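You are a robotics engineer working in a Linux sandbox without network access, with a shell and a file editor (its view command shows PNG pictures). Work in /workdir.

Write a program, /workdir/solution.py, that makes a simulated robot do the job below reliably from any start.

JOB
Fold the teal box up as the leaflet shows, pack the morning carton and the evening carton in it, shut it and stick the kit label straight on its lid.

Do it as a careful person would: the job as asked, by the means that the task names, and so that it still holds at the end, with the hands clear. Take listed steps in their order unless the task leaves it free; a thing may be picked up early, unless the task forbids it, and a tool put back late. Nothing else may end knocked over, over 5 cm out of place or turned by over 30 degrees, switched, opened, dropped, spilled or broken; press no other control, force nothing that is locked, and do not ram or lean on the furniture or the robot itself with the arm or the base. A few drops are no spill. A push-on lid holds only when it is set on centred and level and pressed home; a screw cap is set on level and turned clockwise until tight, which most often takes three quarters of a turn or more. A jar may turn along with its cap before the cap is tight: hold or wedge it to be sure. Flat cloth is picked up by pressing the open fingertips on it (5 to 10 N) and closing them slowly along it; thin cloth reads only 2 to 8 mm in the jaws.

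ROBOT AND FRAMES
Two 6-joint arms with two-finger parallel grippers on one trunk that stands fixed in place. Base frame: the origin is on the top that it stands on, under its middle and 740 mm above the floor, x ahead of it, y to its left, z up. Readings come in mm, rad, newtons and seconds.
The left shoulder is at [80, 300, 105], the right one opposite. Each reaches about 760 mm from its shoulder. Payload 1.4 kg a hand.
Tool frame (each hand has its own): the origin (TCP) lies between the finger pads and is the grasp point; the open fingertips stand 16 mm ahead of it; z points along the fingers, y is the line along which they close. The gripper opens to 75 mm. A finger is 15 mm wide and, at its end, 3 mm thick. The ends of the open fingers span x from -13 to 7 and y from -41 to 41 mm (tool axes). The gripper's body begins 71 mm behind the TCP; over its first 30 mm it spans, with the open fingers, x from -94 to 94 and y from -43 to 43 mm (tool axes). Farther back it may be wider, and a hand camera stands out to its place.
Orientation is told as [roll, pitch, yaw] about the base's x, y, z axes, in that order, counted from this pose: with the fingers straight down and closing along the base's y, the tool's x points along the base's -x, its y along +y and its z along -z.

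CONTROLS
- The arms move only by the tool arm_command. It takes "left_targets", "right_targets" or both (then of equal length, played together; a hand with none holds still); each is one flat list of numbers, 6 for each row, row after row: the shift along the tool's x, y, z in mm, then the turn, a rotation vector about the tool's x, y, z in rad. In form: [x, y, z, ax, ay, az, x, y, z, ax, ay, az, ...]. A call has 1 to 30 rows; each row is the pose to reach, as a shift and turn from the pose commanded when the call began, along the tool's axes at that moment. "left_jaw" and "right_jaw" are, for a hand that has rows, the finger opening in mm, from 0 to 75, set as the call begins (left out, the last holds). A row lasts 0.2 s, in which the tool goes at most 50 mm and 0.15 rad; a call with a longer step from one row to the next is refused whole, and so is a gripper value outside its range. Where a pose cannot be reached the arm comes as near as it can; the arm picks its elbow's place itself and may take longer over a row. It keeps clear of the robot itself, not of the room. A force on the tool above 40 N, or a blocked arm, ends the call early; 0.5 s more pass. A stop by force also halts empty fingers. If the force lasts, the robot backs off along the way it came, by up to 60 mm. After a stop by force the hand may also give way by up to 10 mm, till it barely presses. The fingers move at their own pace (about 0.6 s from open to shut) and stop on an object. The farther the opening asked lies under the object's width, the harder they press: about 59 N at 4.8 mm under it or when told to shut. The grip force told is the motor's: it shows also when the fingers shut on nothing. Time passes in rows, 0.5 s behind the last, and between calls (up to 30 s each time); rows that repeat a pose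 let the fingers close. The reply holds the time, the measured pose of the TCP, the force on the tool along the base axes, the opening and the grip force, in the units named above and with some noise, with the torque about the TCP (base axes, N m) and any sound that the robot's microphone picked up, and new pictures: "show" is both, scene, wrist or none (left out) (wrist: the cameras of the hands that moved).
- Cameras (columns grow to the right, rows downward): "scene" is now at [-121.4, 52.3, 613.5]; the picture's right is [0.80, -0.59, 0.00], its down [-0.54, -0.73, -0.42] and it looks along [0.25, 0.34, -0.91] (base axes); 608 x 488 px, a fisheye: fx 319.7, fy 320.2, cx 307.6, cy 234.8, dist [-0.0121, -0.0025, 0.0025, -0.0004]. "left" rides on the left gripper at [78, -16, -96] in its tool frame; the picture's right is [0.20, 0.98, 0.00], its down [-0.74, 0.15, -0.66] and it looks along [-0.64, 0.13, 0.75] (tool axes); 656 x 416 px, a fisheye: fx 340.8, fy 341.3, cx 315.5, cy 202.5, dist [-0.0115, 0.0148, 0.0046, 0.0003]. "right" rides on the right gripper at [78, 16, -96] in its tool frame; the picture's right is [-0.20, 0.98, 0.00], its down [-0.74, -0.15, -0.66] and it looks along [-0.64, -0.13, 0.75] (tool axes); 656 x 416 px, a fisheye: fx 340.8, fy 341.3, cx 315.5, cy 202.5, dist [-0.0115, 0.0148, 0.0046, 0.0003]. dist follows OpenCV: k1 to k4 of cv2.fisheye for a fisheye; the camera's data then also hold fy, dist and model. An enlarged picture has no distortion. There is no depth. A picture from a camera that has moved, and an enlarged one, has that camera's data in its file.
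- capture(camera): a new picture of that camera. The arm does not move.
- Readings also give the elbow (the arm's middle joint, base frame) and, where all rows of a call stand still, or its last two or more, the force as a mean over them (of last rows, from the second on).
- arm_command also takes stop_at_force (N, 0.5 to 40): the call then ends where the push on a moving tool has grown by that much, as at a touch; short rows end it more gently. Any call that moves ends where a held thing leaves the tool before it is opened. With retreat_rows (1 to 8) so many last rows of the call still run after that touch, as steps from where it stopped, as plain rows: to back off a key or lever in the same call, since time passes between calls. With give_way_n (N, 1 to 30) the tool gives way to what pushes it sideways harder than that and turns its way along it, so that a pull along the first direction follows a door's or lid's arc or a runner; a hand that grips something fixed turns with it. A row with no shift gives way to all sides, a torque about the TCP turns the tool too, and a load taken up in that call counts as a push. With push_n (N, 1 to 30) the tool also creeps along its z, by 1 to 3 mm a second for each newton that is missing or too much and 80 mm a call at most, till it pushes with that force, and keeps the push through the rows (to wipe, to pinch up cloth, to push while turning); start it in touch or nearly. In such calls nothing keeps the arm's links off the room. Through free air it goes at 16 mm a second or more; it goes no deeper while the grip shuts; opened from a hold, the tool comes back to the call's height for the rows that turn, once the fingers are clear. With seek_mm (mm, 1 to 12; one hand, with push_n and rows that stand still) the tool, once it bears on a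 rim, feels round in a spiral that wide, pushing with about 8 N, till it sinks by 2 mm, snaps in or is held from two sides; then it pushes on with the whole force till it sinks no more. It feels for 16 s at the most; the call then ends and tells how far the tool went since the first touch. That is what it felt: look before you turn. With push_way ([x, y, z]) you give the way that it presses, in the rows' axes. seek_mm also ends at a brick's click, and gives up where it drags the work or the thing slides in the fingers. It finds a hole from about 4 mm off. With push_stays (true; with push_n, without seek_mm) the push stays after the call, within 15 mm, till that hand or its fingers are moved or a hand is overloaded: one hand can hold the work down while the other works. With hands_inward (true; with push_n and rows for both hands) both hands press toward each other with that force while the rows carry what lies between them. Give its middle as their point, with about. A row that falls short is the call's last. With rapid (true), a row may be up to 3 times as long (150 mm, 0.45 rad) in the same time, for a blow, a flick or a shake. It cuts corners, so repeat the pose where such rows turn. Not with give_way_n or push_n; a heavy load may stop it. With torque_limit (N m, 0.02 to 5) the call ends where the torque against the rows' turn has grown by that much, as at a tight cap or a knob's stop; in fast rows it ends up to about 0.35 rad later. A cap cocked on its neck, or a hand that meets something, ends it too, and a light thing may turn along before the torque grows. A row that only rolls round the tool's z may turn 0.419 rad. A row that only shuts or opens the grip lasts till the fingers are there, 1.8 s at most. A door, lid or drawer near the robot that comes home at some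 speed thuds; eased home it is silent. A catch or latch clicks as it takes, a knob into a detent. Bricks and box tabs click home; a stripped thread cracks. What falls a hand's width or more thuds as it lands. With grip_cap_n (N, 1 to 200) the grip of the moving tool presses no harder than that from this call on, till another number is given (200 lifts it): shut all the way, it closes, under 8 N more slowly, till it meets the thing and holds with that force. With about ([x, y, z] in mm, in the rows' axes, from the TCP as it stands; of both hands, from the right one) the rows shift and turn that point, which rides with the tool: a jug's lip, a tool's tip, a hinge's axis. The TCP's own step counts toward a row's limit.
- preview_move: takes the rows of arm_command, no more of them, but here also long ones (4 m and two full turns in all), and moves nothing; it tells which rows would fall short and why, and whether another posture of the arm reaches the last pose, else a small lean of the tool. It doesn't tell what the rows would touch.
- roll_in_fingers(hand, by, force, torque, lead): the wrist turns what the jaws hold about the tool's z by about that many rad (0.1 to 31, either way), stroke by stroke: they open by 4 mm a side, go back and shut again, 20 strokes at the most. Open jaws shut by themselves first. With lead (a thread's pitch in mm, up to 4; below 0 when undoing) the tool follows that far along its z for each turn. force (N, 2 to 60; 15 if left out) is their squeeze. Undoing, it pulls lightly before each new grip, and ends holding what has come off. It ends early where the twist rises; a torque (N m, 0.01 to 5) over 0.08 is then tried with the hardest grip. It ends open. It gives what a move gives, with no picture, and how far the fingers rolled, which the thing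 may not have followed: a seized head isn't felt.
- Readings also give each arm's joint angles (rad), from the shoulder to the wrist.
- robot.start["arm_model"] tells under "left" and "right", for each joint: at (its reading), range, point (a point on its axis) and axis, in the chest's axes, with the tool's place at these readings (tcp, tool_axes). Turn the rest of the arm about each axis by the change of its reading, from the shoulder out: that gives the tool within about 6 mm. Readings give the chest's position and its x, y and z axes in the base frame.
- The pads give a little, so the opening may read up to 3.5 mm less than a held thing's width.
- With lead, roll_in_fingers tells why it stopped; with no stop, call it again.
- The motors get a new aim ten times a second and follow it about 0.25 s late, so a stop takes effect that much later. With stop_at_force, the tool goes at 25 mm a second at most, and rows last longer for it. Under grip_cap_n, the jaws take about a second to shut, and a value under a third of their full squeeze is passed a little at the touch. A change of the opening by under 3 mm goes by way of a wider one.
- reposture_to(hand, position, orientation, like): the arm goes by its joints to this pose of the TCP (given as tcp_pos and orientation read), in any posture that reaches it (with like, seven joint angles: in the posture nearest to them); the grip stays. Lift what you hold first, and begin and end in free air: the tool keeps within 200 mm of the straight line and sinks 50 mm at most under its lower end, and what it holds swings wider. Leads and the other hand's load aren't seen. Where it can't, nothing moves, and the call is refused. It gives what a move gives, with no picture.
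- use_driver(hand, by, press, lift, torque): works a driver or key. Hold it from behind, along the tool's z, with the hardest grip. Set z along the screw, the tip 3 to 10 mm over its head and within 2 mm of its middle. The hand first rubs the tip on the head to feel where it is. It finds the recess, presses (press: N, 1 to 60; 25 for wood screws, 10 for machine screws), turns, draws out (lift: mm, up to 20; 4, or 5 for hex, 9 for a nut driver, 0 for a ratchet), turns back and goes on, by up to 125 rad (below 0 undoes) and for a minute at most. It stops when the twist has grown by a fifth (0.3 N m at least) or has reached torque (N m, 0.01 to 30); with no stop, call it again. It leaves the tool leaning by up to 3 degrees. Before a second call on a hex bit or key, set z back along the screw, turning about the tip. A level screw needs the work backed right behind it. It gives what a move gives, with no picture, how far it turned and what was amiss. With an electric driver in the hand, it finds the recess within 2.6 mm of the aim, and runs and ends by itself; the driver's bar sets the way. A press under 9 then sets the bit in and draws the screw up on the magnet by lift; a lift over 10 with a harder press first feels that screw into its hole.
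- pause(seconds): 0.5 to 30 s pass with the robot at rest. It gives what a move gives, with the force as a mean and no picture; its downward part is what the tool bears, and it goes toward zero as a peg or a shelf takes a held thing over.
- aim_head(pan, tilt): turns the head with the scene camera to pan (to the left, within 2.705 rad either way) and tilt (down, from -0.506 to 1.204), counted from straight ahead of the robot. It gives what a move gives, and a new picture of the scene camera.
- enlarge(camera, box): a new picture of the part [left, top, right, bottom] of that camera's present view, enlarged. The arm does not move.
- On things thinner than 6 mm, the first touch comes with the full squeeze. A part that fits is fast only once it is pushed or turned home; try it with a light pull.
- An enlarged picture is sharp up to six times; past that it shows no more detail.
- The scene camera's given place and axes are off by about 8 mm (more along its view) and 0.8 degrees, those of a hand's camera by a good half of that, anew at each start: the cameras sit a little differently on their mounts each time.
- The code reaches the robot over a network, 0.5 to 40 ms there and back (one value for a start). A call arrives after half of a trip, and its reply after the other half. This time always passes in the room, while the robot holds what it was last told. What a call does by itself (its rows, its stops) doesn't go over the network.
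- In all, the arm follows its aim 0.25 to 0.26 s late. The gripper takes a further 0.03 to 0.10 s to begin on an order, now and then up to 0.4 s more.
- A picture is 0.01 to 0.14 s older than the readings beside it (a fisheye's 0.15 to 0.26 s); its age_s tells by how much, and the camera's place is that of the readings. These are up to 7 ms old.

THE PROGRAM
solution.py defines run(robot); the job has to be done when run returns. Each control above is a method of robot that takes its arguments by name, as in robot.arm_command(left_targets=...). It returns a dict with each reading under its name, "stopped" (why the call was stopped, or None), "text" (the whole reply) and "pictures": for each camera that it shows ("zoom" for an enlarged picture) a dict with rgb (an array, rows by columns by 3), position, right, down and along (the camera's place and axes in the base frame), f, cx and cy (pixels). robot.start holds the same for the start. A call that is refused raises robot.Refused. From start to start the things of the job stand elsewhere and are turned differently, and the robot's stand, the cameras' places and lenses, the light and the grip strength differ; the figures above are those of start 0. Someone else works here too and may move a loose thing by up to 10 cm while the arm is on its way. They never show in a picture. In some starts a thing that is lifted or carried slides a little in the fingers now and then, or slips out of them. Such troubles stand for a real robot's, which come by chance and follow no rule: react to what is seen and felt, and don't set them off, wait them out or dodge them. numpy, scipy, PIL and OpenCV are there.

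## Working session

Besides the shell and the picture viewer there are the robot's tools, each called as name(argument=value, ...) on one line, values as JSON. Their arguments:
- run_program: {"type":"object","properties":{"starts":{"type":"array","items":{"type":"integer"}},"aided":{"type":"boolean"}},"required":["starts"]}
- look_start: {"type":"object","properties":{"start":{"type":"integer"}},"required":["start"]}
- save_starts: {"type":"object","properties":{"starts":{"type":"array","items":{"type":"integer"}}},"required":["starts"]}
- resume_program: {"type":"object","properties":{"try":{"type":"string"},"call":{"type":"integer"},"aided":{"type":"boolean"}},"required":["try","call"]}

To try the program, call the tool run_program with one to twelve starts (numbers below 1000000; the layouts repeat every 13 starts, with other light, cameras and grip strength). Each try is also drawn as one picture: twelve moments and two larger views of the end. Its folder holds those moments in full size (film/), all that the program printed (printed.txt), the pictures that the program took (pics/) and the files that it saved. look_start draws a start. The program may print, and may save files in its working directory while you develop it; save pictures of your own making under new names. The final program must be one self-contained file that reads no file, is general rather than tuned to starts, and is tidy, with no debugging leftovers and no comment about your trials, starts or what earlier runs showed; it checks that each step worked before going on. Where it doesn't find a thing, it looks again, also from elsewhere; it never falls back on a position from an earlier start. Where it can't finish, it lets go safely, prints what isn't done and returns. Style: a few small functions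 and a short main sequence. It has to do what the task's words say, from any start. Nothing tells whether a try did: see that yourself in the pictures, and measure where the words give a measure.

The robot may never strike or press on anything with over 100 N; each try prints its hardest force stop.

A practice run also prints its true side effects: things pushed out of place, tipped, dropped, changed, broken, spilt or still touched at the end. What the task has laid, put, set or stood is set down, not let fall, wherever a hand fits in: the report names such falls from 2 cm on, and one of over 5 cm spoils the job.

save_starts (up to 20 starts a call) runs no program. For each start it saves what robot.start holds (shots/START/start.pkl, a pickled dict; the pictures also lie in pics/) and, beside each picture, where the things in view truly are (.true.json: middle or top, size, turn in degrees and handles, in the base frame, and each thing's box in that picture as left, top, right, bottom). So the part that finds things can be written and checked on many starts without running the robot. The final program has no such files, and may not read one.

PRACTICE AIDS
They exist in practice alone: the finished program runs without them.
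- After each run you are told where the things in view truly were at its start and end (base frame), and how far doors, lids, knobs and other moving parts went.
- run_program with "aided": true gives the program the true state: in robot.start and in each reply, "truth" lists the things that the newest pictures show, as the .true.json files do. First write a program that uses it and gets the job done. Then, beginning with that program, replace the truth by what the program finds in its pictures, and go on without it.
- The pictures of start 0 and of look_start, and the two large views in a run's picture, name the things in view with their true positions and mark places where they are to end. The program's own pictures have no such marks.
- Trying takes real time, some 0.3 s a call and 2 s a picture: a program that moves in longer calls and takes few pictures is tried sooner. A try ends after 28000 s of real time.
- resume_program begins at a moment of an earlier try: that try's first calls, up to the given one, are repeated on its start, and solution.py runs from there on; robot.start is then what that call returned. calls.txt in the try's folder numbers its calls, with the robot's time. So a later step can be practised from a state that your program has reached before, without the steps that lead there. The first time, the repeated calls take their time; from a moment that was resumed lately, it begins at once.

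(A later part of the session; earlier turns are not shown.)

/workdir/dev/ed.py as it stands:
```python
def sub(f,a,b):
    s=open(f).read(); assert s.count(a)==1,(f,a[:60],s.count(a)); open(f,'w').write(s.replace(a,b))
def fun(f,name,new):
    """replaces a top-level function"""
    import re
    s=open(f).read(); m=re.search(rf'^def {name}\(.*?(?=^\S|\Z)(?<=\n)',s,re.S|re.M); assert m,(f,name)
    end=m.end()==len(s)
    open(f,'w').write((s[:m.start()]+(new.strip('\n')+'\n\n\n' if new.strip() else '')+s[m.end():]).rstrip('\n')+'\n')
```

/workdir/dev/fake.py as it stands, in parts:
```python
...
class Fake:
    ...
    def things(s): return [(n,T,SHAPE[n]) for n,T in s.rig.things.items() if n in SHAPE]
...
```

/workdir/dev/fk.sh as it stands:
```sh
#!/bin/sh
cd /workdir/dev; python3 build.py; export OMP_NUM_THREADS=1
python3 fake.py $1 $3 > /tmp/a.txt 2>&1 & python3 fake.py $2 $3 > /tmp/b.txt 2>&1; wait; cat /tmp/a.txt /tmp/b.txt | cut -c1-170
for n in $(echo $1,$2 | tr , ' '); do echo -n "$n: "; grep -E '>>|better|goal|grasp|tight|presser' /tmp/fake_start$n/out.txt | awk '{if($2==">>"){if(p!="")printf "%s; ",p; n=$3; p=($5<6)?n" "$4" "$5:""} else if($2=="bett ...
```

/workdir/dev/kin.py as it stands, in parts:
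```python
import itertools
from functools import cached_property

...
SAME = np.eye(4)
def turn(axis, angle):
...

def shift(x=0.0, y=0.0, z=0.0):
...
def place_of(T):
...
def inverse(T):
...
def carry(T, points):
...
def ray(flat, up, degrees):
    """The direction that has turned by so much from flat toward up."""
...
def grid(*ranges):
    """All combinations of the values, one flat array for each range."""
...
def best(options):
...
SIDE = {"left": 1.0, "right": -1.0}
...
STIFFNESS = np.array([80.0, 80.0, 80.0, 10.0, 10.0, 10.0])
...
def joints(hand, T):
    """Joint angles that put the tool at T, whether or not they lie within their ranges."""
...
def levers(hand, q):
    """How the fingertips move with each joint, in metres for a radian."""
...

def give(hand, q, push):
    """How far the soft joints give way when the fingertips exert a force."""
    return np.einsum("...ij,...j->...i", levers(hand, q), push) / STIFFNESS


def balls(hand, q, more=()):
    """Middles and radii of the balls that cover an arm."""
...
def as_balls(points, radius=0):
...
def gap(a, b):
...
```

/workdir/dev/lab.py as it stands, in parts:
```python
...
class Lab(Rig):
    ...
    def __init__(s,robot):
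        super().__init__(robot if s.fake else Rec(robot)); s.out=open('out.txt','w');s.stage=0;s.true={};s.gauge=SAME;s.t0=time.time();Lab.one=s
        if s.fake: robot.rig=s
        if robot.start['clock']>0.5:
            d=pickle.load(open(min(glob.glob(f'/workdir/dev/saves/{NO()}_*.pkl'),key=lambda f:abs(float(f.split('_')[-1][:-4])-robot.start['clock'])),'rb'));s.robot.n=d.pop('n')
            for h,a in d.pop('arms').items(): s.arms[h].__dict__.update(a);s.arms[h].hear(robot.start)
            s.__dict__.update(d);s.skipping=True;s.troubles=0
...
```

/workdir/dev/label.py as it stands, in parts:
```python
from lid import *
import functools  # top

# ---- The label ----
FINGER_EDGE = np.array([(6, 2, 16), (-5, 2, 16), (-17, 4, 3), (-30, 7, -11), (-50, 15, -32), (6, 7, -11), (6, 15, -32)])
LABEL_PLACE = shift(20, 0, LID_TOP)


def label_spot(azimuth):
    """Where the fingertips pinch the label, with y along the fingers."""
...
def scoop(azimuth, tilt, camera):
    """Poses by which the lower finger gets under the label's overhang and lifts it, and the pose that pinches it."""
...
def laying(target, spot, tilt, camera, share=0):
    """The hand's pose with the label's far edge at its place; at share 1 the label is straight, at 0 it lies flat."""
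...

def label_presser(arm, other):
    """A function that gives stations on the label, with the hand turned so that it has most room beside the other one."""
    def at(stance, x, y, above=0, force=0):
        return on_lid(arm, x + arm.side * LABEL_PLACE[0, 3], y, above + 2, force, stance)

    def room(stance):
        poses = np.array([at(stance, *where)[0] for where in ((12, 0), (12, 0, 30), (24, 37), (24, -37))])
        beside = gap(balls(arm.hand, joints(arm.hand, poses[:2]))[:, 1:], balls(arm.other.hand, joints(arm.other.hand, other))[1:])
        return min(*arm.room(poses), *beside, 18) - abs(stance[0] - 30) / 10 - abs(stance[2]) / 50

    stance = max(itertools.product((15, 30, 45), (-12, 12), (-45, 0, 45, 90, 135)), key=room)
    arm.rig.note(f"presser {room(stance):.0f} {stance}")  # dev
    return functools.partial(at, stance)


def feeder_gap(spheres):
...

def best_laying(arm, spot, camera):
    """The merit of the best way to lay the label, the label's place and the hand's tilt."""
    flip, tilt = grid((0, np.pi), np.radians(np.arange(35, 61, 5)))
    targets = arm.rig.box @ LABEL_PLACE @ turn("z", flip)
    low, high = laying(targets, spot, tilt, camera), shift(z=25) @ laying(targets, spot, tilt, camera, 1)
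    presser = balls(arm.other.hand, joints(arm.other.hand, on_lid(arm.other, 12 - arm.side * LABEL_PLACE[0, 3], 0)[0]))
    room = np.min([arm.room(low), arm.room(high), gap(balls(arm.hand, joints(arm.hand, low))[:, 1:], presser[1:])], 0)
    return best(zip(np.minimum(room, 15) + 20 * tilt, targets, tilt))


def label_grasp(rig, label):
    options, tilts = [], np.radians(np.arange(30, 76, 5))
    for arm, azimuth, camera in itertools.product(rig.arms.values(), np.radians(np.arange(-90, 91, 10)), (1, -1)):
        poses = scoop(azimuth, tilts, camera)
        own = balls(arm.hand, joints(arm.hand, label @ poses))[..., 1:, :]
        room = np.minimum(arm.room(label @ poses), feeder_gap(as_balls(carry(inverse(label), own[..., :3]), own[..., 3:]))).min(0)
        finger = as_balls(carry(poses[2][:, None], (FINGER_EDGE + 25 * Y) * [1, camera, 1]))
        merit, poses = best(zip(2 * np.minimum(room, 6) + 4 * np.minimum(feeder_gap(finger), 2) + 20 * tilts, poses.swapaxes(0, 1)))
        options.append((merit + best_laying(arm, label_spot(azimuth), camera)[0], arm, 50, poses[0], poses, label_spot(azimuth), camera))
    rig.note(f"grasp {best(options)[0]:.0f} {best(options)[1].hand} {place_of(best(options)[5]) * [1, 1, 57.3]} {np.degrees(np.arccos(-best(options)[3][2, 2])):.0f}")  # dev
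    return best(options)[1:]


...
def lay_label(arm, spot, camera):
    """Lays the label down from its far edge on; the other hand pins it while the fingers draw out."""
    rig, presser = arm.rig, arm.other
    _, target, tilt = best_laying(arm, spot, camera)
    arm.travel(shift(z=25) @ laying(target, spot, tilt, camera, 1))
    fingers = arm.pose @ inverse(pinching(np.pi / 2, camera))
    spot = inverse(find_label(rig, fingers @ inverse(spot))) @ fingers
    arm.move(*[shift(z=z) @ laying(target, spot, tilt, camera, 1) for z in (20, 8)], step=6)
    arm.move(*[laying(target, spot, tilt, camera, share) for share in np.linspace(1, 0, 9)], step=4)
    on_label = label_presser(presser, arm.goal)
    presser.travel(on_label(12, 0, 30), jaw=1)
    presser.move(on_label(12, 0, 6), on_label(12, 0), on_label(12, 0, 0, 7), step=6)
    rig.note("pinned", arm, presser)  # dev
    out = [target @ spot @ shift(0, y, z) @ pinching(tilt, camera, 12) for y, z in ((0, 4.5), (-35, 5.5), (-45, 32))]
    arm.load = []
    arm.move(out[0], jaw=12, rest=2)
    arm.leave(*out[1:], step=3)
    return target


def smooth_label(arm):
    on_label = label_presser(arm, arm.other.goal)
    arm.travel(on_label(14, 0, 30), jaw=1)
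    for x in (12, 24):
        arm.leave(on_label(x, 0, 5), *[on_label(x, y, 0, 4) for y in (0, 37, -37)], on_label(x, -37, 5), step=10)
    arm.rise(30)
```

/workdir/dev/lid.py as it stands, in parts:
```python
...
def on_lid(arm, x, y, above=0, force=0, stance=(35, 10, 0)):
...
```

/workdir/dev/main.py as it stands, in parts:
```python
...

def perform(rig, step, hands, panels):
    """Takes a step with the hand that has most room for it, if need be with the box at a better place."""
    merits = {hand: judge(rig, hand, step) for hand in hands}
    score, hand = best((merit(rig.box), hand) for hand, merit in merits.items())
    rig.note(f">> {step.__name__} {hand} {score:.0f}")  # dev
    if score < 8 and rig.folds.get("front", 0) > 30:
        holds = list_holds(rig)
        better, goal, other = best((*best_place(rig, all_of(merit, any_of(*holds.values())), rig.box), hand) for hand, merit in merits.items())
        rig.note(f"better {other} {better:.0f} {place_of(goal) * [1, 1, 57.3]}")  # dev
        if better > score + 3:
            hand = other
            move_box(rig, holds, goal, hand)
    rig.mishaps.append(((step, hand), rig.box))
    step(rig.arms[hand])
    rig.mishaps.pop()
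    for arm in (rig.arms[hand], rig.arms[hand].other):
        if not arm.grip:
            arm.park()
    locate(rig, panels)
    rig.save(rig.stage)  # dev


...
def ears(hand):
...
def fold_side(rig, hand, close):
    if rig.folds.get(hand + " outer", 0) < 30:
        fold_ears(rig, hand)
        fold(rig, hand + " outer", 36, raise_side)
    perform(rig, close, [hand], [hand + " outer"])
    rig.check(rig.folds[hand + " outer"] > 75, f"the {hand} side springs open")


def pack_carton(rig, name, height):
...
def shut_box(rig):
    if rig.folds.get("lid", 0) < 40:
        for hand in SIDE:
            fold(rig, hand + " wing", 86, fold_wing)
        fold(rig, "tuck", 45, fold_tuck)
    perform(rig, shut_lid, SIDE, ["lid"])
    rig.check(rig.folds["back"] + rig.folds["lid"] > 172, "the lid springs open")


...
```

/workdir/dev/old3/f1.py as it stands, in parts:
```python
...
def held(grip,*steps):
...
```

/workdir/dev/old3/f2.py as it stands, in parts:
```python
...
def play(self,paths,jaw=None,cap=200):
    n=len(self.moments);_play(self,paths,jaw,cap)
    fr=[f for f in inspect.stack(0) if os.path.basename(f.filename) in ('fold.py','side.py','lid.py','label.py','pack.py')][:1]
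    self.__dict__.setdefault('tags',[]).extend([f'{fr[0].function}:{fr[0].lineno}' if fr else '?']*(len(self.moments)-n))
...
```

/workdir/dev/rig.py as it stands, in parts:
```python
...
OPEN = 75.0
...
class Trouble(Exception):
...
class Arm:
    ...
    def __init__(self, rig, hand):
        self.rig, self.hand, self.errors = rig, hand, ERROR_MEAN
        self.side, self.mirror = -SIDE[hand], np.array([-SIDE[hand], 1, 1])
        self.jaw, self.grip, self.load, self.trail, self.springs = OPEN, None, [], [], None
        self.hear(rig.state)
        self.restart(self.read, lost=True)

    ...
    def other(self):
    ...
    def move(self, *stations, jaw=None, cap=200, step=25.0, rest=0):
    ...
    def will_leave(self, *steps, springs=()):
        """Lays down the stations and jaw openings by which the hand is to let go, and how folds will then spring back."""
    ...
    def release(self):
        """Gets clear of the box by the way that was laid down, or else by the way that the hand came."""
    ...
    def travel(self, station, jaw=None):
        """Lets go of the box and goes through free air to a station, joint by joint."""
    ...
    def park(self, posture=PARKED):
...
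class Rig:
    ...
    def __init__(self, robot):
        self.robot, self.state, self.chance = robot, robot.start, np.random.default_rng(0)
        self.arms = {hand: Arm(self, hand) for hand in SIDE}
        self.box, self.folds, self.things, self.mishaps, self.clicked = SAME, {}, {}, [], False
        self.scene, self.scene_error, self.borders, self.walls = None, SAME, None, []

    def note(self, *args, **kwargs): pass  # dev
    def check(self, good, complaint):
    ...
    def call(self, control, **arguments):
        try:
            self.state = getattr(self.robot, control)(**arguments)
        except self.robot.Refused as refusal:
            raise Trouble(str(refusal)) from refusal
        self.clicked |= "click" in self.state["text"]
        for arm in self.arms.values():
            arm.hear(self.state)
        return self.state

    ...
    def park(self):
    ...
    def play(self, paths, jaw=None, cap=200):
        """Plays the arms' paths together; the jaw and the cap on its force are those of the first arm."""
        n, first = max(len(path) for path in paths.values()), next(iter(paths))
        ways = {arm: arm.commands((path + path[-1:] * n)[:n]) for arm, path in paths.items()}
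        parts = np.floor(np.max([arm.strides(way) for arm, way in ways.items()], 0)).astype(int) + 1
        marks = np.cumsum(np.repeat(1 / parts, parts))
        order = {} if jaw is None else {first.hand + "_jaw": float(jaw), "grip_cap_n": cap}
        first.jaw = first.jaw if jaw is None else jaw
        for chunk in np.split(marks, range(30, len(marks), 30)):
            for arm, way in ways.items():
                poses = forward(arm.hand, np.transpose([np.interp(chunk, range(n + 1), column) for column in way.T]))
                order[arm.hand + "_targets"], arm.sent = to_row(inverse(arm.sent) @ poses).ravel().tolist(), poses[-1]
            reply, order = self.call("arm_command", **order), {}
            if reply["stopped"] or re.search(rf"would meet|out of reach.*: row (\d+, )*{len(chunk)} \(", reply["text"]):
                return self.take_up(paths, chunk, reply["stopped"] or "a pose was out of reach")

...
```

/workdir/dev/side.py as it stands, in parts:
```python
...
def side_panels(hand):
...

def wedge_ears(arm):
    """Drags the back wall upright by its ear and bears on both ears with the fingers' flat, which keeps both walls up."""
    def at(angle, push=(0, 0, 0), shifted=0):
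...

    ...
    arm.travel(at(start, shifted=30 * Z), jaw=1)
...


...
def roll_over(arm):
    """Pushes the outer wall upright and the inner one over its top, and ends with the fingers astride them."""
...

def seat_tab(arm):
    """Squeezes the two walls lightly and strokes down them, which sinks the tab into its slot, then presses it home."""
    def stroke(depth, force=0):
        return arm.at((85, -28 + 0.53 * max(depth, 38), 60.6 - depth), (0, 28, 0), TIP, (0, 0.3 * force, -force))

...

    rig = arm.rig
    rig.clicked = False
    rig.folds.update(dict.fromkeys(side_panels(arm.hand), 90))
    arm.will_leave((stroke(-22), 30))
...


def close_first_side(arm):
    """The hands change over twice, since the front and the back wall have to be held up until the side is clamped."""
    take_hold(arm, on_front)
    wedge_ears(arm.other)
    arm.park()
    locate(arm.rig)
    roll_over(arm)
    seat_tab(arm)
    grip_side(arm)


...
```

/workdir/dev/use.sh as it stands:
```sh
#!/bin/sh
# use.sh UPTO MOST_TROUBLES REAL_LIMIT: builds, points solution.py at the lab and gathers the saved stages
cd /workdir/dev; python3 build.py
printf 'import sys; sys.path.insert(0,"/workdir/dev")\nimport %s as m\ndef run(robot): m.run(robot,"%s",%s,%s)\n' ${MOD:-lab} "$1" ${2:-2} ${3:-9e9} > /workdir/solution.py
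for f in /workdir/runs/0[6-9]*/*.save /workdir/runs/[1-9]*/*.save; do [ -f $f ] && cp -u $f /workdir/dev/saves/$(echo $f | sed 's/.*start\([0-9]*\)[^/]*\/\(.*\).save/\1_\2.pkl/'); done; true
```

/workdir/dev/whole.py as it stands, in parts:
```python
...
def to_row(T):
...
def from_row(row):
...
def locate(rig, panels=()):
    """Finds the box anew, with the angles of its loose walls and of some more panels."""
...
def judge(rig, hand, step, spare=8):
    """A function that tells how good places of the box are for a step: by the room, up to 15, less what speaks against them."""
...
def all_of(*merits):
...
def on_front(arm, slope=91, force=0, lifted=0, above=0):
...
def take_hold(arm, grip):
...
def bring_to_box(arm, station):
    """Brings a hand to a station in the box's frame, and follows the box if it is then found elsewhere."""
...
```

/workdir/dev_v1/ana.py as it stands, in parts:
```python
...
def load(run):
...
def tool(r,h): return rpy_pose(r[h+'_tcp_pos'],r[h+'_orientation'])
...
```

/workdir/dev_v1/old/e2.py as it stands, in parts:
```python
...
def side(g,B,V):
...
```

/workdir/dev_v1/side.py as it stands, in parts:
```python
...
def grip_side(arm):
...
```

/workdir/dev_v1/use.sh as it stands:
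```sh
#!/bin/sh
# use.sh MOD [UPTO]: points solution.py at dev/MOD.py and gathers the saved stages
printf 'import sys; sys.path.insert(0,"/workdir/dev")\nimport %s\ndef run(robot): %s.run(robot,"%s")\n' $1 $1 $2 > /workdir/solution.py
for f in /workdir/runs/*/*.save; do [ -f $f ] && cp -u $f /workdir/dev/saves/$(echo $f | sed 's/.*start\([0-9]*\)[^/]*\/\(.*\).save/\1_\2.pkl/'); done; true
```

```bash
cd /workdir/dev; cat > e_.py <<'EOF'
from ed import *
sub('label.py','import functools  # top\n','');sub('label.py','functools.partial','partial');sub('kin.py','import cached_property','import cached_property, partial')
sub('label.py','''LABEL_PLACE = shift(20, 0, LID_TOP)
''','''LABEL_PLACE = shift(20, 0, LID_TOP)
# The ways to lay the label: its turn on the lid and the hand's tilt.
FLIPS, TILTS = grid((0, np.pi), np.radians((35, 43, 51, 60)))
''')
fun('label.py','best_laying','''
def hands_gap(arm, own, other):
    return gap(*(balls(hand, joints(hand, T))[..., 1:13, :] for hand, T in ((arm.hand, own), (arm.other.hand, other))))


def laying_merits(arm, spot, camera, places):
    """How good each way to lay the label is, with the box at each of the places."""
    targets = places[..., None, :, :] @ LABEL_PLACE @ turn("z", FLIPS)
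    low, high = laying(targets, spot, TILTS, camera), shift(z=25) @ laying(targets, spot, TILTS, camera, 1)
    presser = places[..., None, :, :] @ inverse(arm.rig.box) @ on_lid(arm.other, 12 - arm.side * LABEL_PLACE[0, 3], 0)[0]
    room = np.min([arm.room(low), arm.room(high), np.minimum(hands_gap(arm, low, presser), arm.other.room(presser)) + 10], 0)
    return np.minimum(room, 15) + 20 * (TILTS - 1)
''')
sub('label.py','''        beside = gap(balls(arm.hand, joints(arm.hand, poses[:2]))[:, 1:], balls(arm.other.hand, joints(arm.other.hand, other))[1:])
        return min(*arm.room(poses), *beside, 18)''','''        return min(*arm.room(poses), *hands_gap(arm, poses[:2], arm.other.goal), 18)''')
sub('label.py','def label_presser(arm, other):','def label_presser(arm):');sub('label.py','label_presser(presser, arm.goal)','label_presser(presser)');sub('label.py','label_presser(arm, arm.other.goal)','label_presser(arm)')
fun('label.py','label_grasp','''
def list_scoops(rig, label):
    """The ways to take the label from its feeder, the best first: merit, poses, arm, spot and the camera's side."""
    options, tilts = [], np.radians(np.arange(30, 76, 5))
    for arm, azimuth, camera in itertools.product(rig.arms.values(), np.radians(np.arange(-90, 91, 10)), (1, -1)):
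        poses = scoop(azimuth, tilts, camera)
        own = balls(arm.hand, joints(arm.hand, label @ poses))[..., 1:, :]
        room = np.minimum(arm.room(label @ poses), feeder_gap(as_balls(carry(inverse(label), own[..., :3]), own[..., 3:]))).min(0)
        finger = as_balls(carry(poses[2][:, None], (FINGER_EDGE + 25 * Y) * [1, camera, 1]))
        merits = 2 * np.minimum(room, 6) + 4 * np.minimum(feeder_gap(finger), 2) + 20 * tilts
        options.append((*best(zip(merits, poses.swapaxes(0, 1))), arm, label_spot(azimuth), camera))
    return sorted(options, key=lambda option: -option[0])


def suits_label(rig):
    """A function that tells how good places of the box are for sticking the label on."""
    scoops = list_scoops(rig, rig.things["label"])[:6]
    return lambda places: np.max([merit - scoops[0][0] + laying_merits(*held, places).max(-1) for merit, _, *held in scoops], 0)


def label_grasp(rig, label):
    merit, poses, arm, *held = best((merit + laying_merits(*held, rig.box).max(), poses, *held) for merit, poses, *held in list_scoops(rig, label))
    rig.note(f"grasp {merit:.0f} {laying_merits(arm, *held, rig.box).max():.0f} {arm.hand} {place_of(held[0]) * [1, 1, 57.3]} {np.degrees(np.arccos(-poses[0, 2, 2])):.0f}")  # dev
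    return arm, 50, poses[0], poses, *held
''')
sub('label.py','''    _, target, tilt = best_laying(arm, spot, camera)
    arm.travel(shift(z=25) @ laying(target, spot, tilt, camera, 1))
''','''    _, target, tilt = best(zip(laying_merits(arm, spot, camera, rig.box), LABEL_PLACE @ turn("z", FLIPS), TILTS))
    bring_to_box(arm, shift(z=25) @ laying(target, spot, tilt, camera, 1))
    target = rig.box @ target
''')
sub('main.py','''def perform(rig, step, hands, panels):''','''def perform(rig, step, hands, panels, *demands):''')
sub('main.py','{hand: judge(rig, hand, step) for hand in hands}','{hand: all_of(judge(rig, hand, step), *demands) for hand in hands}')
sub('main.py','perform(rig, shut_lid, SIDE, ["lid"])','perform(rig, shut_lid, SIDE, ["lid"], suits_label(rig))')
sub('main.py','if score < 8 and rig.folds.get("front", 0) > 30:','if score < 8 and rig.folds.get("front", 0) > 30 > rig.folds.get("lid", 0):')
EOF
python3 e_.py; sed -i 's/\$3<55/($3<42||$4<3)/; s/printf "%s %s; ",\$2,\$3}/printf "%s %s %s; ",$2,$3,$4}/' fk.sh; time sh fk.sh 10 0; sh use.sh "" 1 1500
```

```text
10 calls 266 time 733 box [ 288.8 -158.7   -1.9]
0 [266] presser 18 (30, 12, 0): LIMIT left J1 -0.074
0 calls 273 time 764 box [235.7 115.3  -1.6]
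10: 
0: grasp 7 left; 
real	0m40.536s
user	1m7.724s
sys	0m1.724s
```

resume_program(try="068_start10", call=268, aided=true)

```text
start 10: the program ran to its end; ended at 579 s after 1 calls; force stops 0; side effects: none; picture: runs/070_start10/film.png
truly, at the start (base frame, mm): teal box middle [262.0, -20.0, 2.0], turned 93.0 degrees; morning carton middle [205.0, -449.0, 9.0], turned 78.0 degrees; teal box inside top [258.0, -20.0, 3.0], turned 93.0 degrees; evening carton middle [261.0, -321.0, 9.0], turned 141.0 degrees; kit label middle [266.0, 375.0, 75.0], turned 127.0 degrees; label feeder middle [234.0, 351.0, 38.0], turned 127.0 degrees; teal box left inner wall middle [273.0, -202.0, 2.0], turned to -0.0 degrees (shut 90.0, open 0.0); teal box left wall top middle [271.0, -170.0, 2.0], turned to -0.0 degrees (shut 90.0, open 0.0); teal box left front ear middle [348.0, -122.0, 2.0], turned to -0.0 degrees (shut 90.0, open 0.0); teal box right inner wall middle [251.0, 163.0, 2.0], turned to -0.0 degrees (shut 90.0, open 0.0); teal box left outer wall middle [269.0, -138.0, 2.0], turned to -0.0 degrees (shut 90.0, open 0.0); teal box right front ear middle [335.0, 92.0, 2.0], turned to -0.0 degrees (shut 90.0, open 0.0); teal box right wall top middle [253.0, 131.0, 2.0], turned to -0.0 degrees (shut 90.0, open 0.0); teal box right outer wall middle [255.0, 98.0, 2.0], turned to -0.0 degrees (shut 90.0, open 0.0); teal box left back ear middle [189.0, -132.0, 2.0], turned to 0.0 degrees (shut 90.0, open 0.0); teal box front wall middle [342.0, -15.0, 2.0], turned to 0.0 degrees (shut 90.0, open 0.0)
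truly, at the end (base frame, mm): teal box middle [293.0, 20.0, 2.0], turned -95.0 degrees; morning carton middle [205.0, -449.0, 9.0], turned 78.0 degrees; teal box inside top [297.0, 20.0, 3.0], turned -95.0 degrees; evening carton middle [261.0, -321.0, 9.0], turned 141.0 degrees; kit label middle [266.0, 375.0, 75.0], turned 127.0 degrees; teal box left front ear middle [252.0, 112.0, 37.0], turned to 81.1 degrees (shut 90.0, open 0.0); teal box front wall middle [226.0, 26.0, 26.0], turned to 57.3 degrees (shut 90.0, open 0.0); teal box left outer wall middle [303.0, 138.0, 2.0], turned to 0.2 degrees (shut 90.0, open 0.0); teal box left back ear middle [341.0, 103.0, 36.0], turned to 85.7 degrees (shut 90.0, open 0.0); teal box left wall top middle [305.0, 170.0, 2.0], turned to -0.1 degrees (shut 90.0, open 0.0); teal box right front ear middle [238.0, -62.0, 37.0], turned to 86.7 degrees (shut 90.0, open 0.0); teal box back wall middle [355.0, 15.0, 29.0], turned to 68.5 degrees (shut 90.0, open 0.0); teal box left inner wall middle [308.0, 202.0, 2.0], turned to -0.0 degrees (shut 90.0, open 0.0); teal box left lid wing middle [392.0, 111.0, 103.0], turned to 1.2 degrees (shut 90.0, open 0.0); teal box lid middle [384.0, 13.0, 103.0], turned to 0.0 degrees (shut 90.0, open 0.0); teal box right back ear middle [327.0, -69.0, 36.0], turned to 87.2 degrees (shut 90.0, open 0.0)
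truly, parts that move: teal box left inner wall turns from 90 (shut) to 0 (open) degrees: -0 at the start, -0 to -0 on the way, -0 at the end; teal box left wall top turns from 90 (shut) to 0 (open) degrees: -0 at the start, -0.1 to -0 on the way, -0.1 at the end; teal box left front ear turns from 90 (shut) to 0 (open) degrees: -0 at the start, -0 to 81.1 on the way, 81.1 at the end; teal box right inner wall turns from 90 (shut) to 0 (open) degrees: -0 at the start, -0 to -0 on the way, -0 at the end; teal box left outer wall turns from 90 (shut) to 0 (open) degrees: -0 at the start, -0 to 0.2 on the way, 0.2 at the end; teal box right front ear turns from 90 (shut) to 0 (open) degrees: -0 at the start, -0 to 86.7 on the way, 86.7 at the end; teal box right wall top turns from 90 (shut) to 0 (open) degrees: -0 at the start, -0 to -0 on the way, -0 at the end; teal box right outer wall turns from 90 (shut) to 0 (open) degrees: -0 at the start, -0 to 47.2 on the way, 46.7 at the end
```

```bash
cd /workdir/runs; cut -c1-170 070*/out.txt | grep -v -E 'gripped|landed|dragged|down|up |slid|===' 
```

```text
[268] >> close_first_side right 14  
Traceback (most recent call last):
  File "/workdir/dev/lab.py", line 69, in run
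    try: whole.run(robot);print('END',file=Lab.one.out,flush=True)
         ~~~~~~~~~^^^^^^^
  File "/workdir/dev/whole.py", line 1972, in run
    fold_up(rig)
    ~~~~~~~^^^^^
  File "/workdir/dev/whole.py", line 1966, in fold_up
    persist(rig, fold_side, hand, close, panels=side_panels(hand) + ears(hand), tries=6)
    ~~~~~~~^^^^^^^^^^^^^^^^^^^^^^^^^^^^^^^^^^^^^^^^^^^^^^^^^^^^^^^^^^^^^^^^^^^^^^^^^^^^^
  File "/workdir/dev/whole.py", line 1951, in persist
    return stage(rig, *arguments)
  File "/workdir/dev/whole.py", line 1902, in fold_side
    perform(rig, close, [hand], [hand + " outer"])
    ~~~~~~~^^^^^^^^^^^^^^^^^^^^^^^^^^^^^^^^^^^^^^^
  File "/workdir/dev/whole.py", line 1843, in perform
    step(rig.arms[hand])
    ~~~~^^^^^^^^^^^^^^^^
  File "/workdir/dev/whole.py", line 1493, in close_first_side
    take_hold(arm, on_front)
    ~~~~~~~~~^^^^^^^^^^^^^^^
  File "/workdir/dev/whole.py", line 1350, in take_hold
    arm.rig.park()
    ~~~~~~~~~~~~^^
  File "/workdir/dev/whole.py", line 816, in park
    arm.park()
    ~~~~~~~~^^
  File "/workdir/dev/whole.py", line 773, in park
    self.travel(forward(self.hand, posture))
    ~~~~~~~~~~~^^^^^^^^^^^^^^^^^^^^^^^^^^^^^
  File "/workdir/dev/whole.py", line 767, in travel
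    stops = self.route(np.clip(self.joints(station[0] if isinstance(station, tuple) else station), LOW + 0.03, HIGH - 0.03))
  File "/workdir/dev/whole.py", line 745, in route
    about = np.vstack([self.other.balls(self.other.q), as_balls(self.rig.card())])
                       ~~~~~~~~~~~~~~~~^^^^^^^^^^^^^^
  File "/workdir/dev/whole.py", line 663, in balls
    return balls(self.hand, q, tips + self.load)
                               ~~~~~^~~~~~~~~~~
TypeError: can only concatenate list (not "int") to list
```

```bash
cd /workdir/dev; sed -i "s/for h,a in d.pop('arms').items(): s.arms/for h,a in d.pop('arms').items(): a['load']=a['load'] or [];s.arms/" lab.py; sh use.sh "" 1 1500
```

```text
(no output)
```

resume_program(try="068_start10", call=268, aided=true)

```text
start 10: the program ran to its end; ended at 719 s after 59 calls; force stops 0; side effects: tk box left front ear is still touched; tk box right roll is still touched; picture: runs/071_start10/film.png
truly, at the start (base frame, mm): teal box middle [262.0, -20.0, 2.0], turned 93.0 degrees; morning carton middle [205.0, -449.0, 9.0], turned 78.0 degrees; teal box inside top [258.0, -20.0, 3.0], turned 93.0 degrees; evening carton middle [261.0, -321.0, 9.0], turned 141.0 degrees; kit label middle [266.0, 375.0, 75.0], turned 127.0 degrees; label feeder middle [234.0, 351.0, 38.0], turned 127.0 degrees; teal box left inner wall middle [273.0, -202.0, 2.0], turned to -0.0 degrees (shut 90.0, open 0.0); teal box left wall top middle [271.0, -170.0, 2.0], turned to -0.0 degrees (shut 90.0, open 0.0); teal box left front ear middle [348.0, -122.0, 2.0], turned to -0.0 degrees (shut 90.0, open 0.0); teal box right inner wall middle [251.0, 163.0, 2.0], turned to -0.0 degrees (shut 90.0, open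 0.0); teal box left outer wall middle [269.0, -138.0, 2.0], turned to -0.0 degrees (shut 90.0, open 0.0); teal box right front ear middle [335.0, 92.0, 2.0], turned to -0.0 degrees (shut 90.0, open 0.0); teal box right wall top middle [253.0, 131.0, 2.0], turned to -0.0 degrees (shut 90.0, open 0.0); teal box right outer wall middle [255.0, 98.0, 2.0], turned to -0.0 degrees (shut 90.0, open 0.0); teal box left back ear middle [189.0, -132.0, 2.0], turned to 0.0 degrees (shut 90.0, open 0.0); teal box front wall middle [342.0, -15.0, 2.0], turned to 0.0 degrees (shut 90.0, open 0.0)
truly, at the end (base frame, mm): teal box middle [285.0, 77.0, 2.0], turned -109.0 degrees; morning carton middle [205.0, -449.0, 9.0], turned 78.0 degrees; teal box inside top [289.0, 76.0, 3.0], turned -109.0 degrees; evening carton middle [261.0, -321.0, 9.0], turned 141.0 degrees; kit label middle [266.0, 375.0, 75.0], turned 127.0 degrees; teal box right wall top middle [258.0, -3.0, 60.0], turned to 94.9 degrees (shut 90.0, open 0.0); teal box left back ear middle [341.0, 152.0, 29.0], turned to 81.2 degrees (shut 90.0, open 0.0); teal box left front ear middle [283.0, 172.0, 32.0], turned to 80.9 degrees (shut 90.0, open 0.0); teal box right inner wall middle [259.0, 0.0, 31.0], turned to 84.4 degrees (shut 90.0, open 0.0); teal box right front ear middle [228.0, 7.0, 32.0], turned to 89.4 degrees (shut 90.0, open 0.0); teal box right outer wall middle [256.0, -6.0, 31.0], turned to 89.5 degrees (shut 90.0, open 0.0); teal box right back ear middle [284.0, -12.0, 29.0], turned to 89.5 degrees (shut 90.0, open 0.0); teal box left outer wall middle [323.0, 189.0, 2.0], turned to 0.9 degrees (shut 90.0, open 0.0); teal box left lid wing middle [364.0, 154.0, 111.0], turned to -1.3 degrees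 (shut 90.0, open 0.0); teal box right lid wing middle [301.0, -32.0, 111.0], turned to -1.3 degrees (shut 90.0, open 0.0); teal box left wall top middle [334.0, 220.0, 2.0], turned to 0.1 degrees (shut 90.0, open 0.0)
truly, parts that move: teal box left inner wall turns from 90 (shut) to 0 (open) degrees: -0 at the start, -0 to 0.1 on the way, 0.1 at the end; teal box left wall top turns from 90 (shut) to 0 (open) degrees: -0 at the start, -0.1 to 0.1 on the way, 0.1 at the end; teal box left front ear turns from 90 (shut) to 0 (open) degrees: -0 at the start, -0 to 123.7 on the way, 80.9 at the end; teal box right inner wall turns from 90 (shut) to 0 (open) degrees: -0 at the start, -0 to 97.1 on the way, 84.4 at the end; teal box left outer wall turns from 90 (shut) to 0 (open) degrees: -0 at the start, -0 to 0.9 on the way, 0.9 at the end; teal box right front ear turns from 90 (shut) to 0 (open) degrees: -0 at the start, -0 to 90.9 on the way, 89.4 at the end; teal box right wall top turns from 90 (shut) to 0 (open) degrees: -0 at the start, -0 to 99.5 on the way, 94.9 at the end; teal box right outer wall turns from 90 (shut) to 0 (open) degrees: -0 at the start, -0 to 90.7 on the way, 89.5 at the end
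```

```bash
cd /workdir/runs; cut -c1-170 071*/out.txt | grep -v -E 'gripped|landed|dragged|down|up |slid|===' 
```

```text
[268] >> close_first_side right 14  
[271] located q0.91 B(294.1 15.3 -95.0) err(0.6 -0.2 -0.5) B68/69 F58/57 
[277] located q0.98 B(292.9 18.5 -95.1) err(0.4 -0.4 -0.7) B68/69 
[281] wedged l:(68.7 7.1 44.8) e(-0.7 2.3 3.4) F(1.5 -1.6 -12.5) w0.2  box[292,22,2]-94/0 B93 F91 lBE81 lFE81 rO46
[285] located q0.91 B(293.9 18.6 -94.7) err(0.3 0.6 -0.2) B92/93 
TROUBLE the right hand is blocked ['close_first_side', 'roll_over', 'move']
[289] then l:(76.2 15.9 38.7) e(7.0 11.5 -2.8) F(1.0 -3.7 -10.7) w0.2 r:(80.9 -7.3 68.6) e(9.7 0.7 17.5) F(-5.8 3.8 -12.7) w60.3  box[300,58,2]-95/0 B92 F59 lBE109 lFE100
[295] poor fit 0.11  
[297] located q0.75 B(306.5 99.3 -103.1) err(-1.7 -4.0 -1.6) B74/77 rO55/51 rT2/7 rI-1/1 rFE87/87 rBE84/87 
[297] >> close_first_side right -42  
[297] better right 13 [ 285.8   73.4 -110.6]  
[298] located q0.73 B(305.6 99.8 -103.4) err(-2.1 -4.9 -1.9) B74/77 
[303] located q0.92 B(312.7 95.2 -104.3) err(0.7 -0.2 -0.8) B72/74 
[305] located q0.95 B(286.6 74.4 -110.3) err(0.7 0.0 -0.8) B72/74 
[309] wedged l:(69.0 7.5 48.8) e(-0.4 2.7 7.4) F(-0.9 -0.7 -14.1) w0.2  box[285,78,2]-109/0 B91 F89 lBE84 lFE83 rBE87 rFE87 rO50 rT7
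[313] located q0.91 B(286.6 74.4 -110.0) err(0.7 -0.0 -0.5) B90/91 
[319] rolled r:(68.2 -9.7 50.5) e(1.0 -1.7 3.2) F(-2.1 0.7 -2.5) w46.1  box[285,78,2]-109/0 F89 lBE83 lFE82 rI9 rT94
[322] stroked r:(84.3 -5.3 13.8) e(-0.7 -4.3 4.2) F(-0.2 2.5 -7.7) w9.6  box[285,78,2]-109/0 F89 lBE82 lFE81 rI97 rT83 <322:heard: click>
TROUBLE stopped in row 14 (right hand): the arm was blocked (hand on something outside); the commanded pose is now the measured one ['close_first_side', 'seat_tab', 'move
[325] then l:(70.1 8.2 47.0) e(0.0 0.0 0.0) F(-0.0 0.0 0.0) w0.2 r:(63.4 -7.5 62.5) e(0.0 0.0 0.0) F(0.0 0.0 0.0) w0.0  box[285,77,2]-109/0 lBE81 lFE81 rI84 rT95 <325:sto
```

```bash
cd /workdir/dev; grep -h -o "stopped in row[^>]*" ../runs/*/out.txt | sed 's/row [0-9]*//' | cut -c1-90 | sort | uniq -c | sort -rn | head; cat > t_.py <<'EOF'
from ana import *
from whole import *
for run,n in (('71_10',325),('69_10',297),('69_10',336)):
    L=load(run);r,p=L[n],L[n-1];h=[h for h in SIDE if h+'_targets' in r['kw']][0]
    rows=np.reshape(r['kw'][h+'_targets'],(-1,6));T=tool(p,h)@from_row(rows[-1]);print(len(rows),to_row(inverse(tool(r,h))@T).round(2),(joints(h,T)-joints(h,tool(r,h))).round(3),r[h+'_force'])
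print(load('71_10')[325]['text'][:700])
EOF
python3 t_.py
```

```text
     11 stopped in  (left hand): the held thing left the tool; the commanded pose is now the measu
      6 stopped in  (right hand): the held thing left the tool; the commanded pose is now the meas
      4 stopped in  (left hand): the force on the tool changed by as much as was asked; the comman
      2 stopped in  (right hand): the force on the tool changed by as much as was asked; the comma
      2 stopped in  (right hand): the arm was blocked (hand on something outside); the commanded p
      1 stopped in  (left hand): the force on the tool passed its limit at 40 N (the readings are 
14 [   1.09 -146.41  -41.5     0.52    0.04   -0.17] [ 0.01  0.06  0.08  0.39  0.03 -0.06] [1.1, 0.7, 1.2]
14 [ 29.95 -86.66 -17.96   0.33   0.06   0.11] [-0.01  0.06  0.06  0.25  0.07 -0.07] [1.9, 2.0, 14.1]
14 [14.19 54.29  0.14 -0.21 -0.02 -0.08] [-0.01  0.05  0.04  0.09  0.18 -0.07] [-1.2, -0.1, 17.7]
clock: 719.0
left_tcp_pos: [315.8, 156.9, 51.3]
left_orientation: [-1.178, -0.25, 0.121]
left_force: [-0.6, -1.0, -1.2]
left_mean force: [0.84, -0.16, 13.38]
left_wrist_torque: [-0.11, -0.05, -0.05]
left_gripper_width: 0.2
left_gripper_force: 38.4
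left_joint angles: [-0.049, 0.126, 0.0, 2.452, 0.152, 0.417, 0.175]
left_elbow: [114.0, 302.7, 366.0]
right_tcp_pos: [243.6, 11.5, 73.6]
right_orientation: [1.215, -0.147, -0.714]
right_force: [1.1, 0.7, 1.2]
right_mean force: [0.21, 3.85, 11.9]
right_wrist_torque: [0.09, -0.03, 0.03]
right_gripper_width: 0.0
right_gripper_force: 36.2
right_joint angles: [1.007, -0.14, 0.0, 2.887, -0.819, 1.763, 1.485]
right_elbow: [49.4, -311.6, 370.8]
right joint
```

```bash
cd /workdir/dev; cat > e_.py <<'EOF'
from ed import *
fun('kin.py','give','''
def give(hand, q, push):
    """How far the soft joints give way when the fingertips exert a force, short of where the arm counts as blocked."""
    angles = np.einsum("...ij,...j->...i", levers(hand, q), push) / STIFFNESS
    return angles / np.maximum(np.abs(angles).max(-1, keepdims=True) / 0.25, 1)
''')
fun('side.py','wedge_ears','''
def wedge_ears(arm, landing):
    """Drags the back wall upright by its ear and bears on both ears with the fingers' flat, which keeps both walls up.

    The farther from the wall the fingers land on the ear, in degrees, the less they raise it.
    """
    def at(angle, push=(0, 0, 0), shifted=0):
        return arm.at((86, 38.5, 1.5) + 58 * ray(Y, Z, angle) + shifted, (62, 30, 0), (-5, -5.3, -2), push)

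    start = arm.rig.folds["back"] + landing
    arm.travel(at(start, shifted=30 * Z), jaw=1)
    arm.move(at(start, shifted=7 * Z), at(start), at(start, -4 * Z), step=6)
    arm.rig.note("landed", arm)  # dev
    arm.move(*[at(angle, (0, 0.02 * (100 - angle), -5)) for angle in np.linspace(start, 131, 8)], at(131, -13 * Z), rest=1)
    arm.rig.note("wedged", arm)  # dev
    arm.will_leave((at(131, shifted=10 * Z), 1), (at(131, shifted=(45, -15, 28)), 1))
    arm.rig.folds["back"] = 87


def prop_walls(arm):
    """Props the front and the back wall with the other hand. Too low, their ears block the side's top; too high, they do themselves."""
    rig, landing = arm.rig, 37
    take_hold(arm, on_front)
    arm.move(on_front(arm, 89, 8))
    for _ in range(4):
        wedge_ears(arm.other, landing)
        locate(rig)
        if abs(miss := rig.folds["back"] - 87) < 3:
            rig.folds["front"] = 87
            arm.will_leave((on_front(arm, 89), 0), (on_front(arm, 89, above=50), 30))
            return arm.release()
        landing = np.clip(landing + 0.8 * miss, 29, 44)
        arm.other.release()
        locate(rig)
    raise Trouble("the back wall does not stand upright")
''')
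fun('side.py','close_first_side','''
def close_first_side(arm):
    """The front and the back wall have to be held up until the side is clamped."""
    prop_walls(arm)
    arm.park()
    locate(arm.rig)
    roll_over(arm)
    seat_tab(arm)
    grip_side(arm)
''')
sub('side.py','''    rig = arm.rig
    rig.clicked = False
''','''    rig, arm.clicked = arm.rig, False
''')
s=open('side.py').read().replace('rig.clicked','arm.clicked');open('side.py','w').write(s)
sub('rig.py','self.things, self.mishaps, self.clicked = SAME, {}, {}, [], False','self.things, self.mishaps = SAME, {}, {}, []')
sub('rig.py','''        self.clicked |= "click" in self.state["text"]
''','')
sub('rig.py','self.jaw, self.grip, self.load, self.trail, self.springs = OPEN, None, [], [], None','self.jaw, self.grip, self.load, self.trail, self.springs, self.clicked = OPEN, None, [], [], None, False')
sub('rig.py','''            reply, order = self.call("arm_command", **order), {}
''','''            reply, order = self.call("arm_command", **order), {}
            first.clicked |= "click" in reply["text"]
''')
sub('main.py','''    perform(rig, close, [hand], [hand + " outer"])''','''    if not rig.arms[hand].clicked or rig.folds[hand + " outer"] < 75:
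        perform(rig, close, [hand], [hand + " outer"])''')
sub('main.py','''    rig.check(rig.folds[hand + " outer"] > 75, f"the {hand} side springs open")
''','''    rig.check(rig.folds[hand + " outer"] > 75, f"the {hand} side springs open")
    rig.folds.update(dict.fromkeys(side_panels(hand) + ears(hand), 90))
''')
sub('side.py','''    arm.will_leave((at(131, shifted=10 * Z), 1), (at(131, shifted=(45, -15, 28)), 1))''','''    arm.will_leave((at(131, shifted=10 * Z), 1), (at(131, shifted=(45, -15, 28)), 1), springs={"back": 75})''')
sub('side.py','''            rig.folds["front"] = 87
''','''            rig.folds["front"], arm.other.springs["front"] = 87, 60
''')
sub('side.py','''    seat_tab(arm)
    grip_side(arm)''','''    seat_tab(arm)
    arm.other.springs = {}
    grip_side(arm)''')
EOF
python3 e_.py; sh use.sh "" 2 1500; OMP_NUM_THREADS=1 python3 fake.py 10 pack
```

```text
10 calls 164 time 452 box [272.4 -29.   -1.8]
```

resume_program(try="068_start10", call=268, aided=true)

```text
start 10: the program ran to its end; ended at 800 s after 94 calls; force stops 0; side effects: tk box front is still touched; tk box left back ear is still touched; picture: runs/072_start10/film.png
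truly, at the start (base frame, mm): teal box middle [262.0, -20.0, 2.0], turned 93.0 degrees; morning carton middle [205.0, -449.0, 9.0], turned 78.0 degrees; teal box inside top [258.0, -20.0, 3.0], turned 93.0 degrees; evening carton middle [261.0, -321.0, 9.0], turned 141.0 degrees; kit label middle [266.0, 375.0, 75.0], turned 127.0 degrees; label feeder middle [234.0, 351.0, 38.0], turned 127.0 degrees; teal box left inner wall middle [273.0, -202.0, 2.0], turned to -0.0 degrees (shut 90.0, open 0.0); teal box left wall top middle [271.0, -170.0, 2.0], turned to -0.0 degrees (shut 90.0, open 0.0); teal box left front ear middle [348.0, -122.0, 2.0], turned to -0.0 degrees (shut 90.0, open 0.0); teal box right inner wall middle [251.0, 163.0, 2.0], turned to -0.0 degrees (shut 90.0, open 0.0); teal box left outer wall middle [269.0, -138.0, 2.0], turned to -0.0 degrees (shut 90.0, open 0.0); teal box right front ear middle [335.0, 92.0, 2.0], turned to -0.0 degrees (shut 90.0, open 0.0); teal box right wall top middle [253.0, 131.0, 2.0], turned to -0.0 degrees (shut 90.0, open 0.0); teal box right outer wall middle [255.0, 98.0, 2.0], turned to -0.0 degrees (shut 90.0, open 0.0); teal box left back ear middle [189.0, -132.0, 2.0], turned to 0.0 degrees (shut 90.0, open 0.0); teal box front wall middle [342.0, -15.0, 2.0], turned to 0.0 degrees (shut 90.0, open 0.0)
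truly, at the end (base frame, mm): teal box middle [288.0, -21.0, 2.0], turned -77.0 degrees; morning carton middle [205.0, -449.0, 9.0], turned 78.0 degrees; teal box inside top [292.0, -20.0, 3.0], turned -77.0 degrees; evening carton middle [261.0, -321.0, 9.0], turned 141.0 degrees; kit label middle [266.0, 375.0, 75.0], turned 127.0 degrees; teal box left back ear middle [297.0, 72.0, 30.0], turned to 80.3 degrees (shut 90.0, open 0.0); teal box left front ear middle [237.0, 62.0, 30.0], turned to 69.6 degrees (shut 90.0, open 0.0); teal box right wall top middle [307.0, -104.0, 60.0], turned to 93.7 degrees (shut 90.0, open 0.0); teal box right outer wall middle [308.0, -108.0, 31.0], turned to 89.5 degrees (shut 90.0, open 0.0); teal box left outer wall middle [262.0, 94.0, 2.0], turned to 0.5 degrees (shut 90.0, open 0.0); teal box front wall middle [237.0, -33.0, 31.0], turned to 89.1 degrees (shut 90.0, open 0.0); teal box left lid wing middle [319.0, 87.0, 111.0], turned to 1.0 degrees (shut 90.0, open 0.0); teal box right back ear middle [336.0, -98.0, 30.0], turned to 89.4 degrees (shut 90.0, open 0.0); teal box left wall top middle [254.0, 126.0, 2.0], turned to -0.0 degrees (shut 90.0, open 0.0); teal box back wall middle [339.0, -10.0, 31.0], turned to 88.5 degrees (shut 90.0, open 0.0); teal box lid middle [341.0, -9.0, 110.0], turned to -0.3 degrees (shut 90.0, open 0.0)
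truly, parts that move: teal box left inner wall turns from 90 (shut) to 0 (open) degrees: -0 at the start, -0 to -0 on the way, -0 at the end; teal box left wall top turns from 90 (shut) to 0 (open) degrees: -0 at the start, -0.1 to -0 on the way, -0 at the end; teal box left front ear turns from 90 (shut) to 0 (open) degrees: -0 at the start, -0 to 81.1 on the way, 69.6 at the end; teal box right inner wall turns from 90 (shut) to 0 (open) degrees: -0 at the start, -0 to 104.1 on the way, 85.6 at the end; teal box left outer wall turns from 90 (shut) to 0 (open) degrees: -0 at the start, -0 to 0.8 on the way, 0.5 at the end; teal box right front ear turns from 90 (shut) to 0 (open) degrees: -0 at the start, -0 to 90.2 on the way, 89.5 at the end; teal box right wall top turns from 90 (shut) to 0 (open) degrees: -0 at the start, -0 to 99.2 on the way, 93.7 at the end; teal box right outer wall turns from 90 (shut) to 0 (open) degrees: -0 at the start, -0 to 90.4 on the way, 89.5 at the end
```

```bash
cd /workdir/runs; cut -c1-170 072*/out.txt | grep -v -E 'gripped|landed|dragged|down|up |slid|===|follow' 
```

```text
[268] >> close_first_side right 14  
[271] located q0.91 B(294.2 16.2 -95.5) err(0.8 -0.1 -0.0) B68/69 F58/57 
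[277] located q0.98 B(293.7 17.6 -95.7) err(0.4 -0.6 -0.2) B69/69 
[281] wedged l:(68.3 8.3 46.0) e(1.0 3.6 4.7) F(-0.8 -0.3 -11.9) w0.0  box[293,21,2]-95/0 B87 F89 lBE83 lFE78 rBE87 rO46
[282] located q0.95 B(293.5 17.1 -95.6) err(1.0 -0.8 -0.1) B87/87 
[286] located q0.92 B(294.6 17.7 -95.4) err(0.2 0.2 0.0) B87/87 
[292] rolled r:(67.7 -9.7 51.2) e(0.5 -1.7 3.9) F(-2.2 1.0 -2.5) w45.6  box[293,21,2]-95/0 F89 lBE82 lFE77 rI10 rT94
[296] stroked r:(85.6 -2.2 6.5) e(0.6 -1.2 -3.1) F(0.5 0.5 -1.2) w9.8  box[293,21,2]-94/0 F82 lBE82 lFE77 rI100 rT80 <295:stopped in row 11 (right hand): the held thing l
[298] stroked r:(86.1 -7.5 6.2) e(1.1 -6.6 -3.4) F(0.1 2.0 -3.4) w9.5  box[294,20,2]-94/0 F82 lBE82 lFE77 rI100 rT80
[302] pressed r:(64.5 -7.6 62.1) e(-1.0 -4.4 2.1) F(0.2 0.4 -13.1) w0.2  box[294,20,2]-94/0 lBE82 lFE77 rI98 rT82
TROUBLE the right tab did not click into its slot ['close_first_side', 'seat_tab']
[303] then l:(66.7 7.6 45.4) e(-0.4 3.5 4.1) F(-0.6 0.0 -11.8) w0.0 r:(65.2 -5.7 87.5) e(-0.2 -2.6 4.5) F(-2.3 1.1 -1.0) w0.2  box[294,20,2]-94/0 lBE82 lFE77 rI98 rT82
[308] located q0.78 B(295.7 16.5 -94.6) err(0.3 1.4 -0.1) B83/82 F62/82 rO89/90 rT90/82 rI90/98 rFE88/89 rBE87/90 
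[308] >> close_first_side right 8  
[309] located q0.82 B(295.8 16.9 -94.7) err(-0.1 1.5 -0.2) B82/82 F61/82 
[314] located q0.97 B(295.5 20.3 -94.3) err(0.6 1.2 0.2) B82/82 
[318] wedged l:(67.2 7.1 45.6) e(-0.1 2.4 4.3) F(-0.0 -0.6 -12.0) w0.0  box[293,24,2]-94/0 B88 F90 lBE83 lFE73 rI98 rT82
[319] located q0.92 B(292.9 19.9 -95.1) err(1.2 -1.4 -0.6) B88/88 
[323] located q0.90 B(294.9 20.4 -94.9) err(0.4 1.6 -0.4) B89/88 
[327] rolled r:(68.3 -9.5 47.0) e(1.1 -1.5 -0.3) F(-1.6 0.4 -0.5) w46.4  box[292,24,2]-94/0 F90 lBE82 lFE73 rI97 rT82
[330] stroked r:(85.9 -4.4 6.5) e(0.9 -3.4 -3.1) F(0.4 1.1 -2.3) w9.2  box[294,23,2]-93/0 B89 F90 lBE81 lFE72 rI94 rT86
[332] stroked r:(86.1 -6.1 6.8) e(1.1 -5.2 -2.8) F(0.2 1.6 -3.1) w8.8  box[294,23,2]-93/0 B89 F90 lBE81 lFE71 rI92
[335] pressed r:(64.3 -7.6 62.8) e(-1.1 -4.4 2.8) F(0.9 0.3 -12.5) w0.0  box[294,23,2]-93/0 F90 lBE80 lFE71 rI84 rT95
TROUBLE the right tab did not click into its slot ['close_first_side', 'seat_tab']
[336] then l:(68.2 7.0 45.1) e(0.8 2.4 3.8) F(0.1 -1.1 -12.1) w0.0 r:(65.1 -4.0 86.1) e(-0.3 -0.9 3.1) F(-3.4 1.3 -1.3) w0.0  box[294,23,2]-93/0 F90 lBE80 lFE71 rI84 rT95
[340] located q0.76 B(296.3 19.0 -93.7) err(0.9 0.9 -0.2) B89/89 F61/85 rO89/90 rT90/95 rI90/84 rFE82/90 rBE87/89 
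[340] >> close_first_side right 2  
[340] better right 14 [288.4 -31.5 -78.4]  
[341] located q0.76 B(296.4 19.2 -93.7) err(0.7 1.1 -0.3) B89/89 F62/85 
[346] located q0.90 B(298.2 17.3 -93.9) err(0.6 0.8 -0.4) B89/89 
[348] located q0.96 B(290.3 -26.1 -77.7) err(1.4 1.0 -0.2) B89/89 
[351] located q0.93 B(290.0 -25.3 -77.6) err(0.4 0.9 -0.1) B89/89 F84/85 
[356] located q0.94 B(289.2 -24.9 -77.7) err(0.9 0.0 -0.2) B89/89 
TROUBLE stopped in row 13 (left hand): the arm was blocked; the commanded pose is now the measured one ['close_first_side', 'prop_walls', 'wedge_ears', 'move']
[360] then l:(66.4 9.9 47.3) e(0.0 0.0 0.0) F(-0.0 0.0 0.0) w0.0 r:(57.1 -51.8 30.9) e(0.0 0.0 0.0) F(0.0 0.0 0.0) w2.4  box[288,-21,2]-77/0 B88 F89 lBE80 lFE70 rI86 rT94
```

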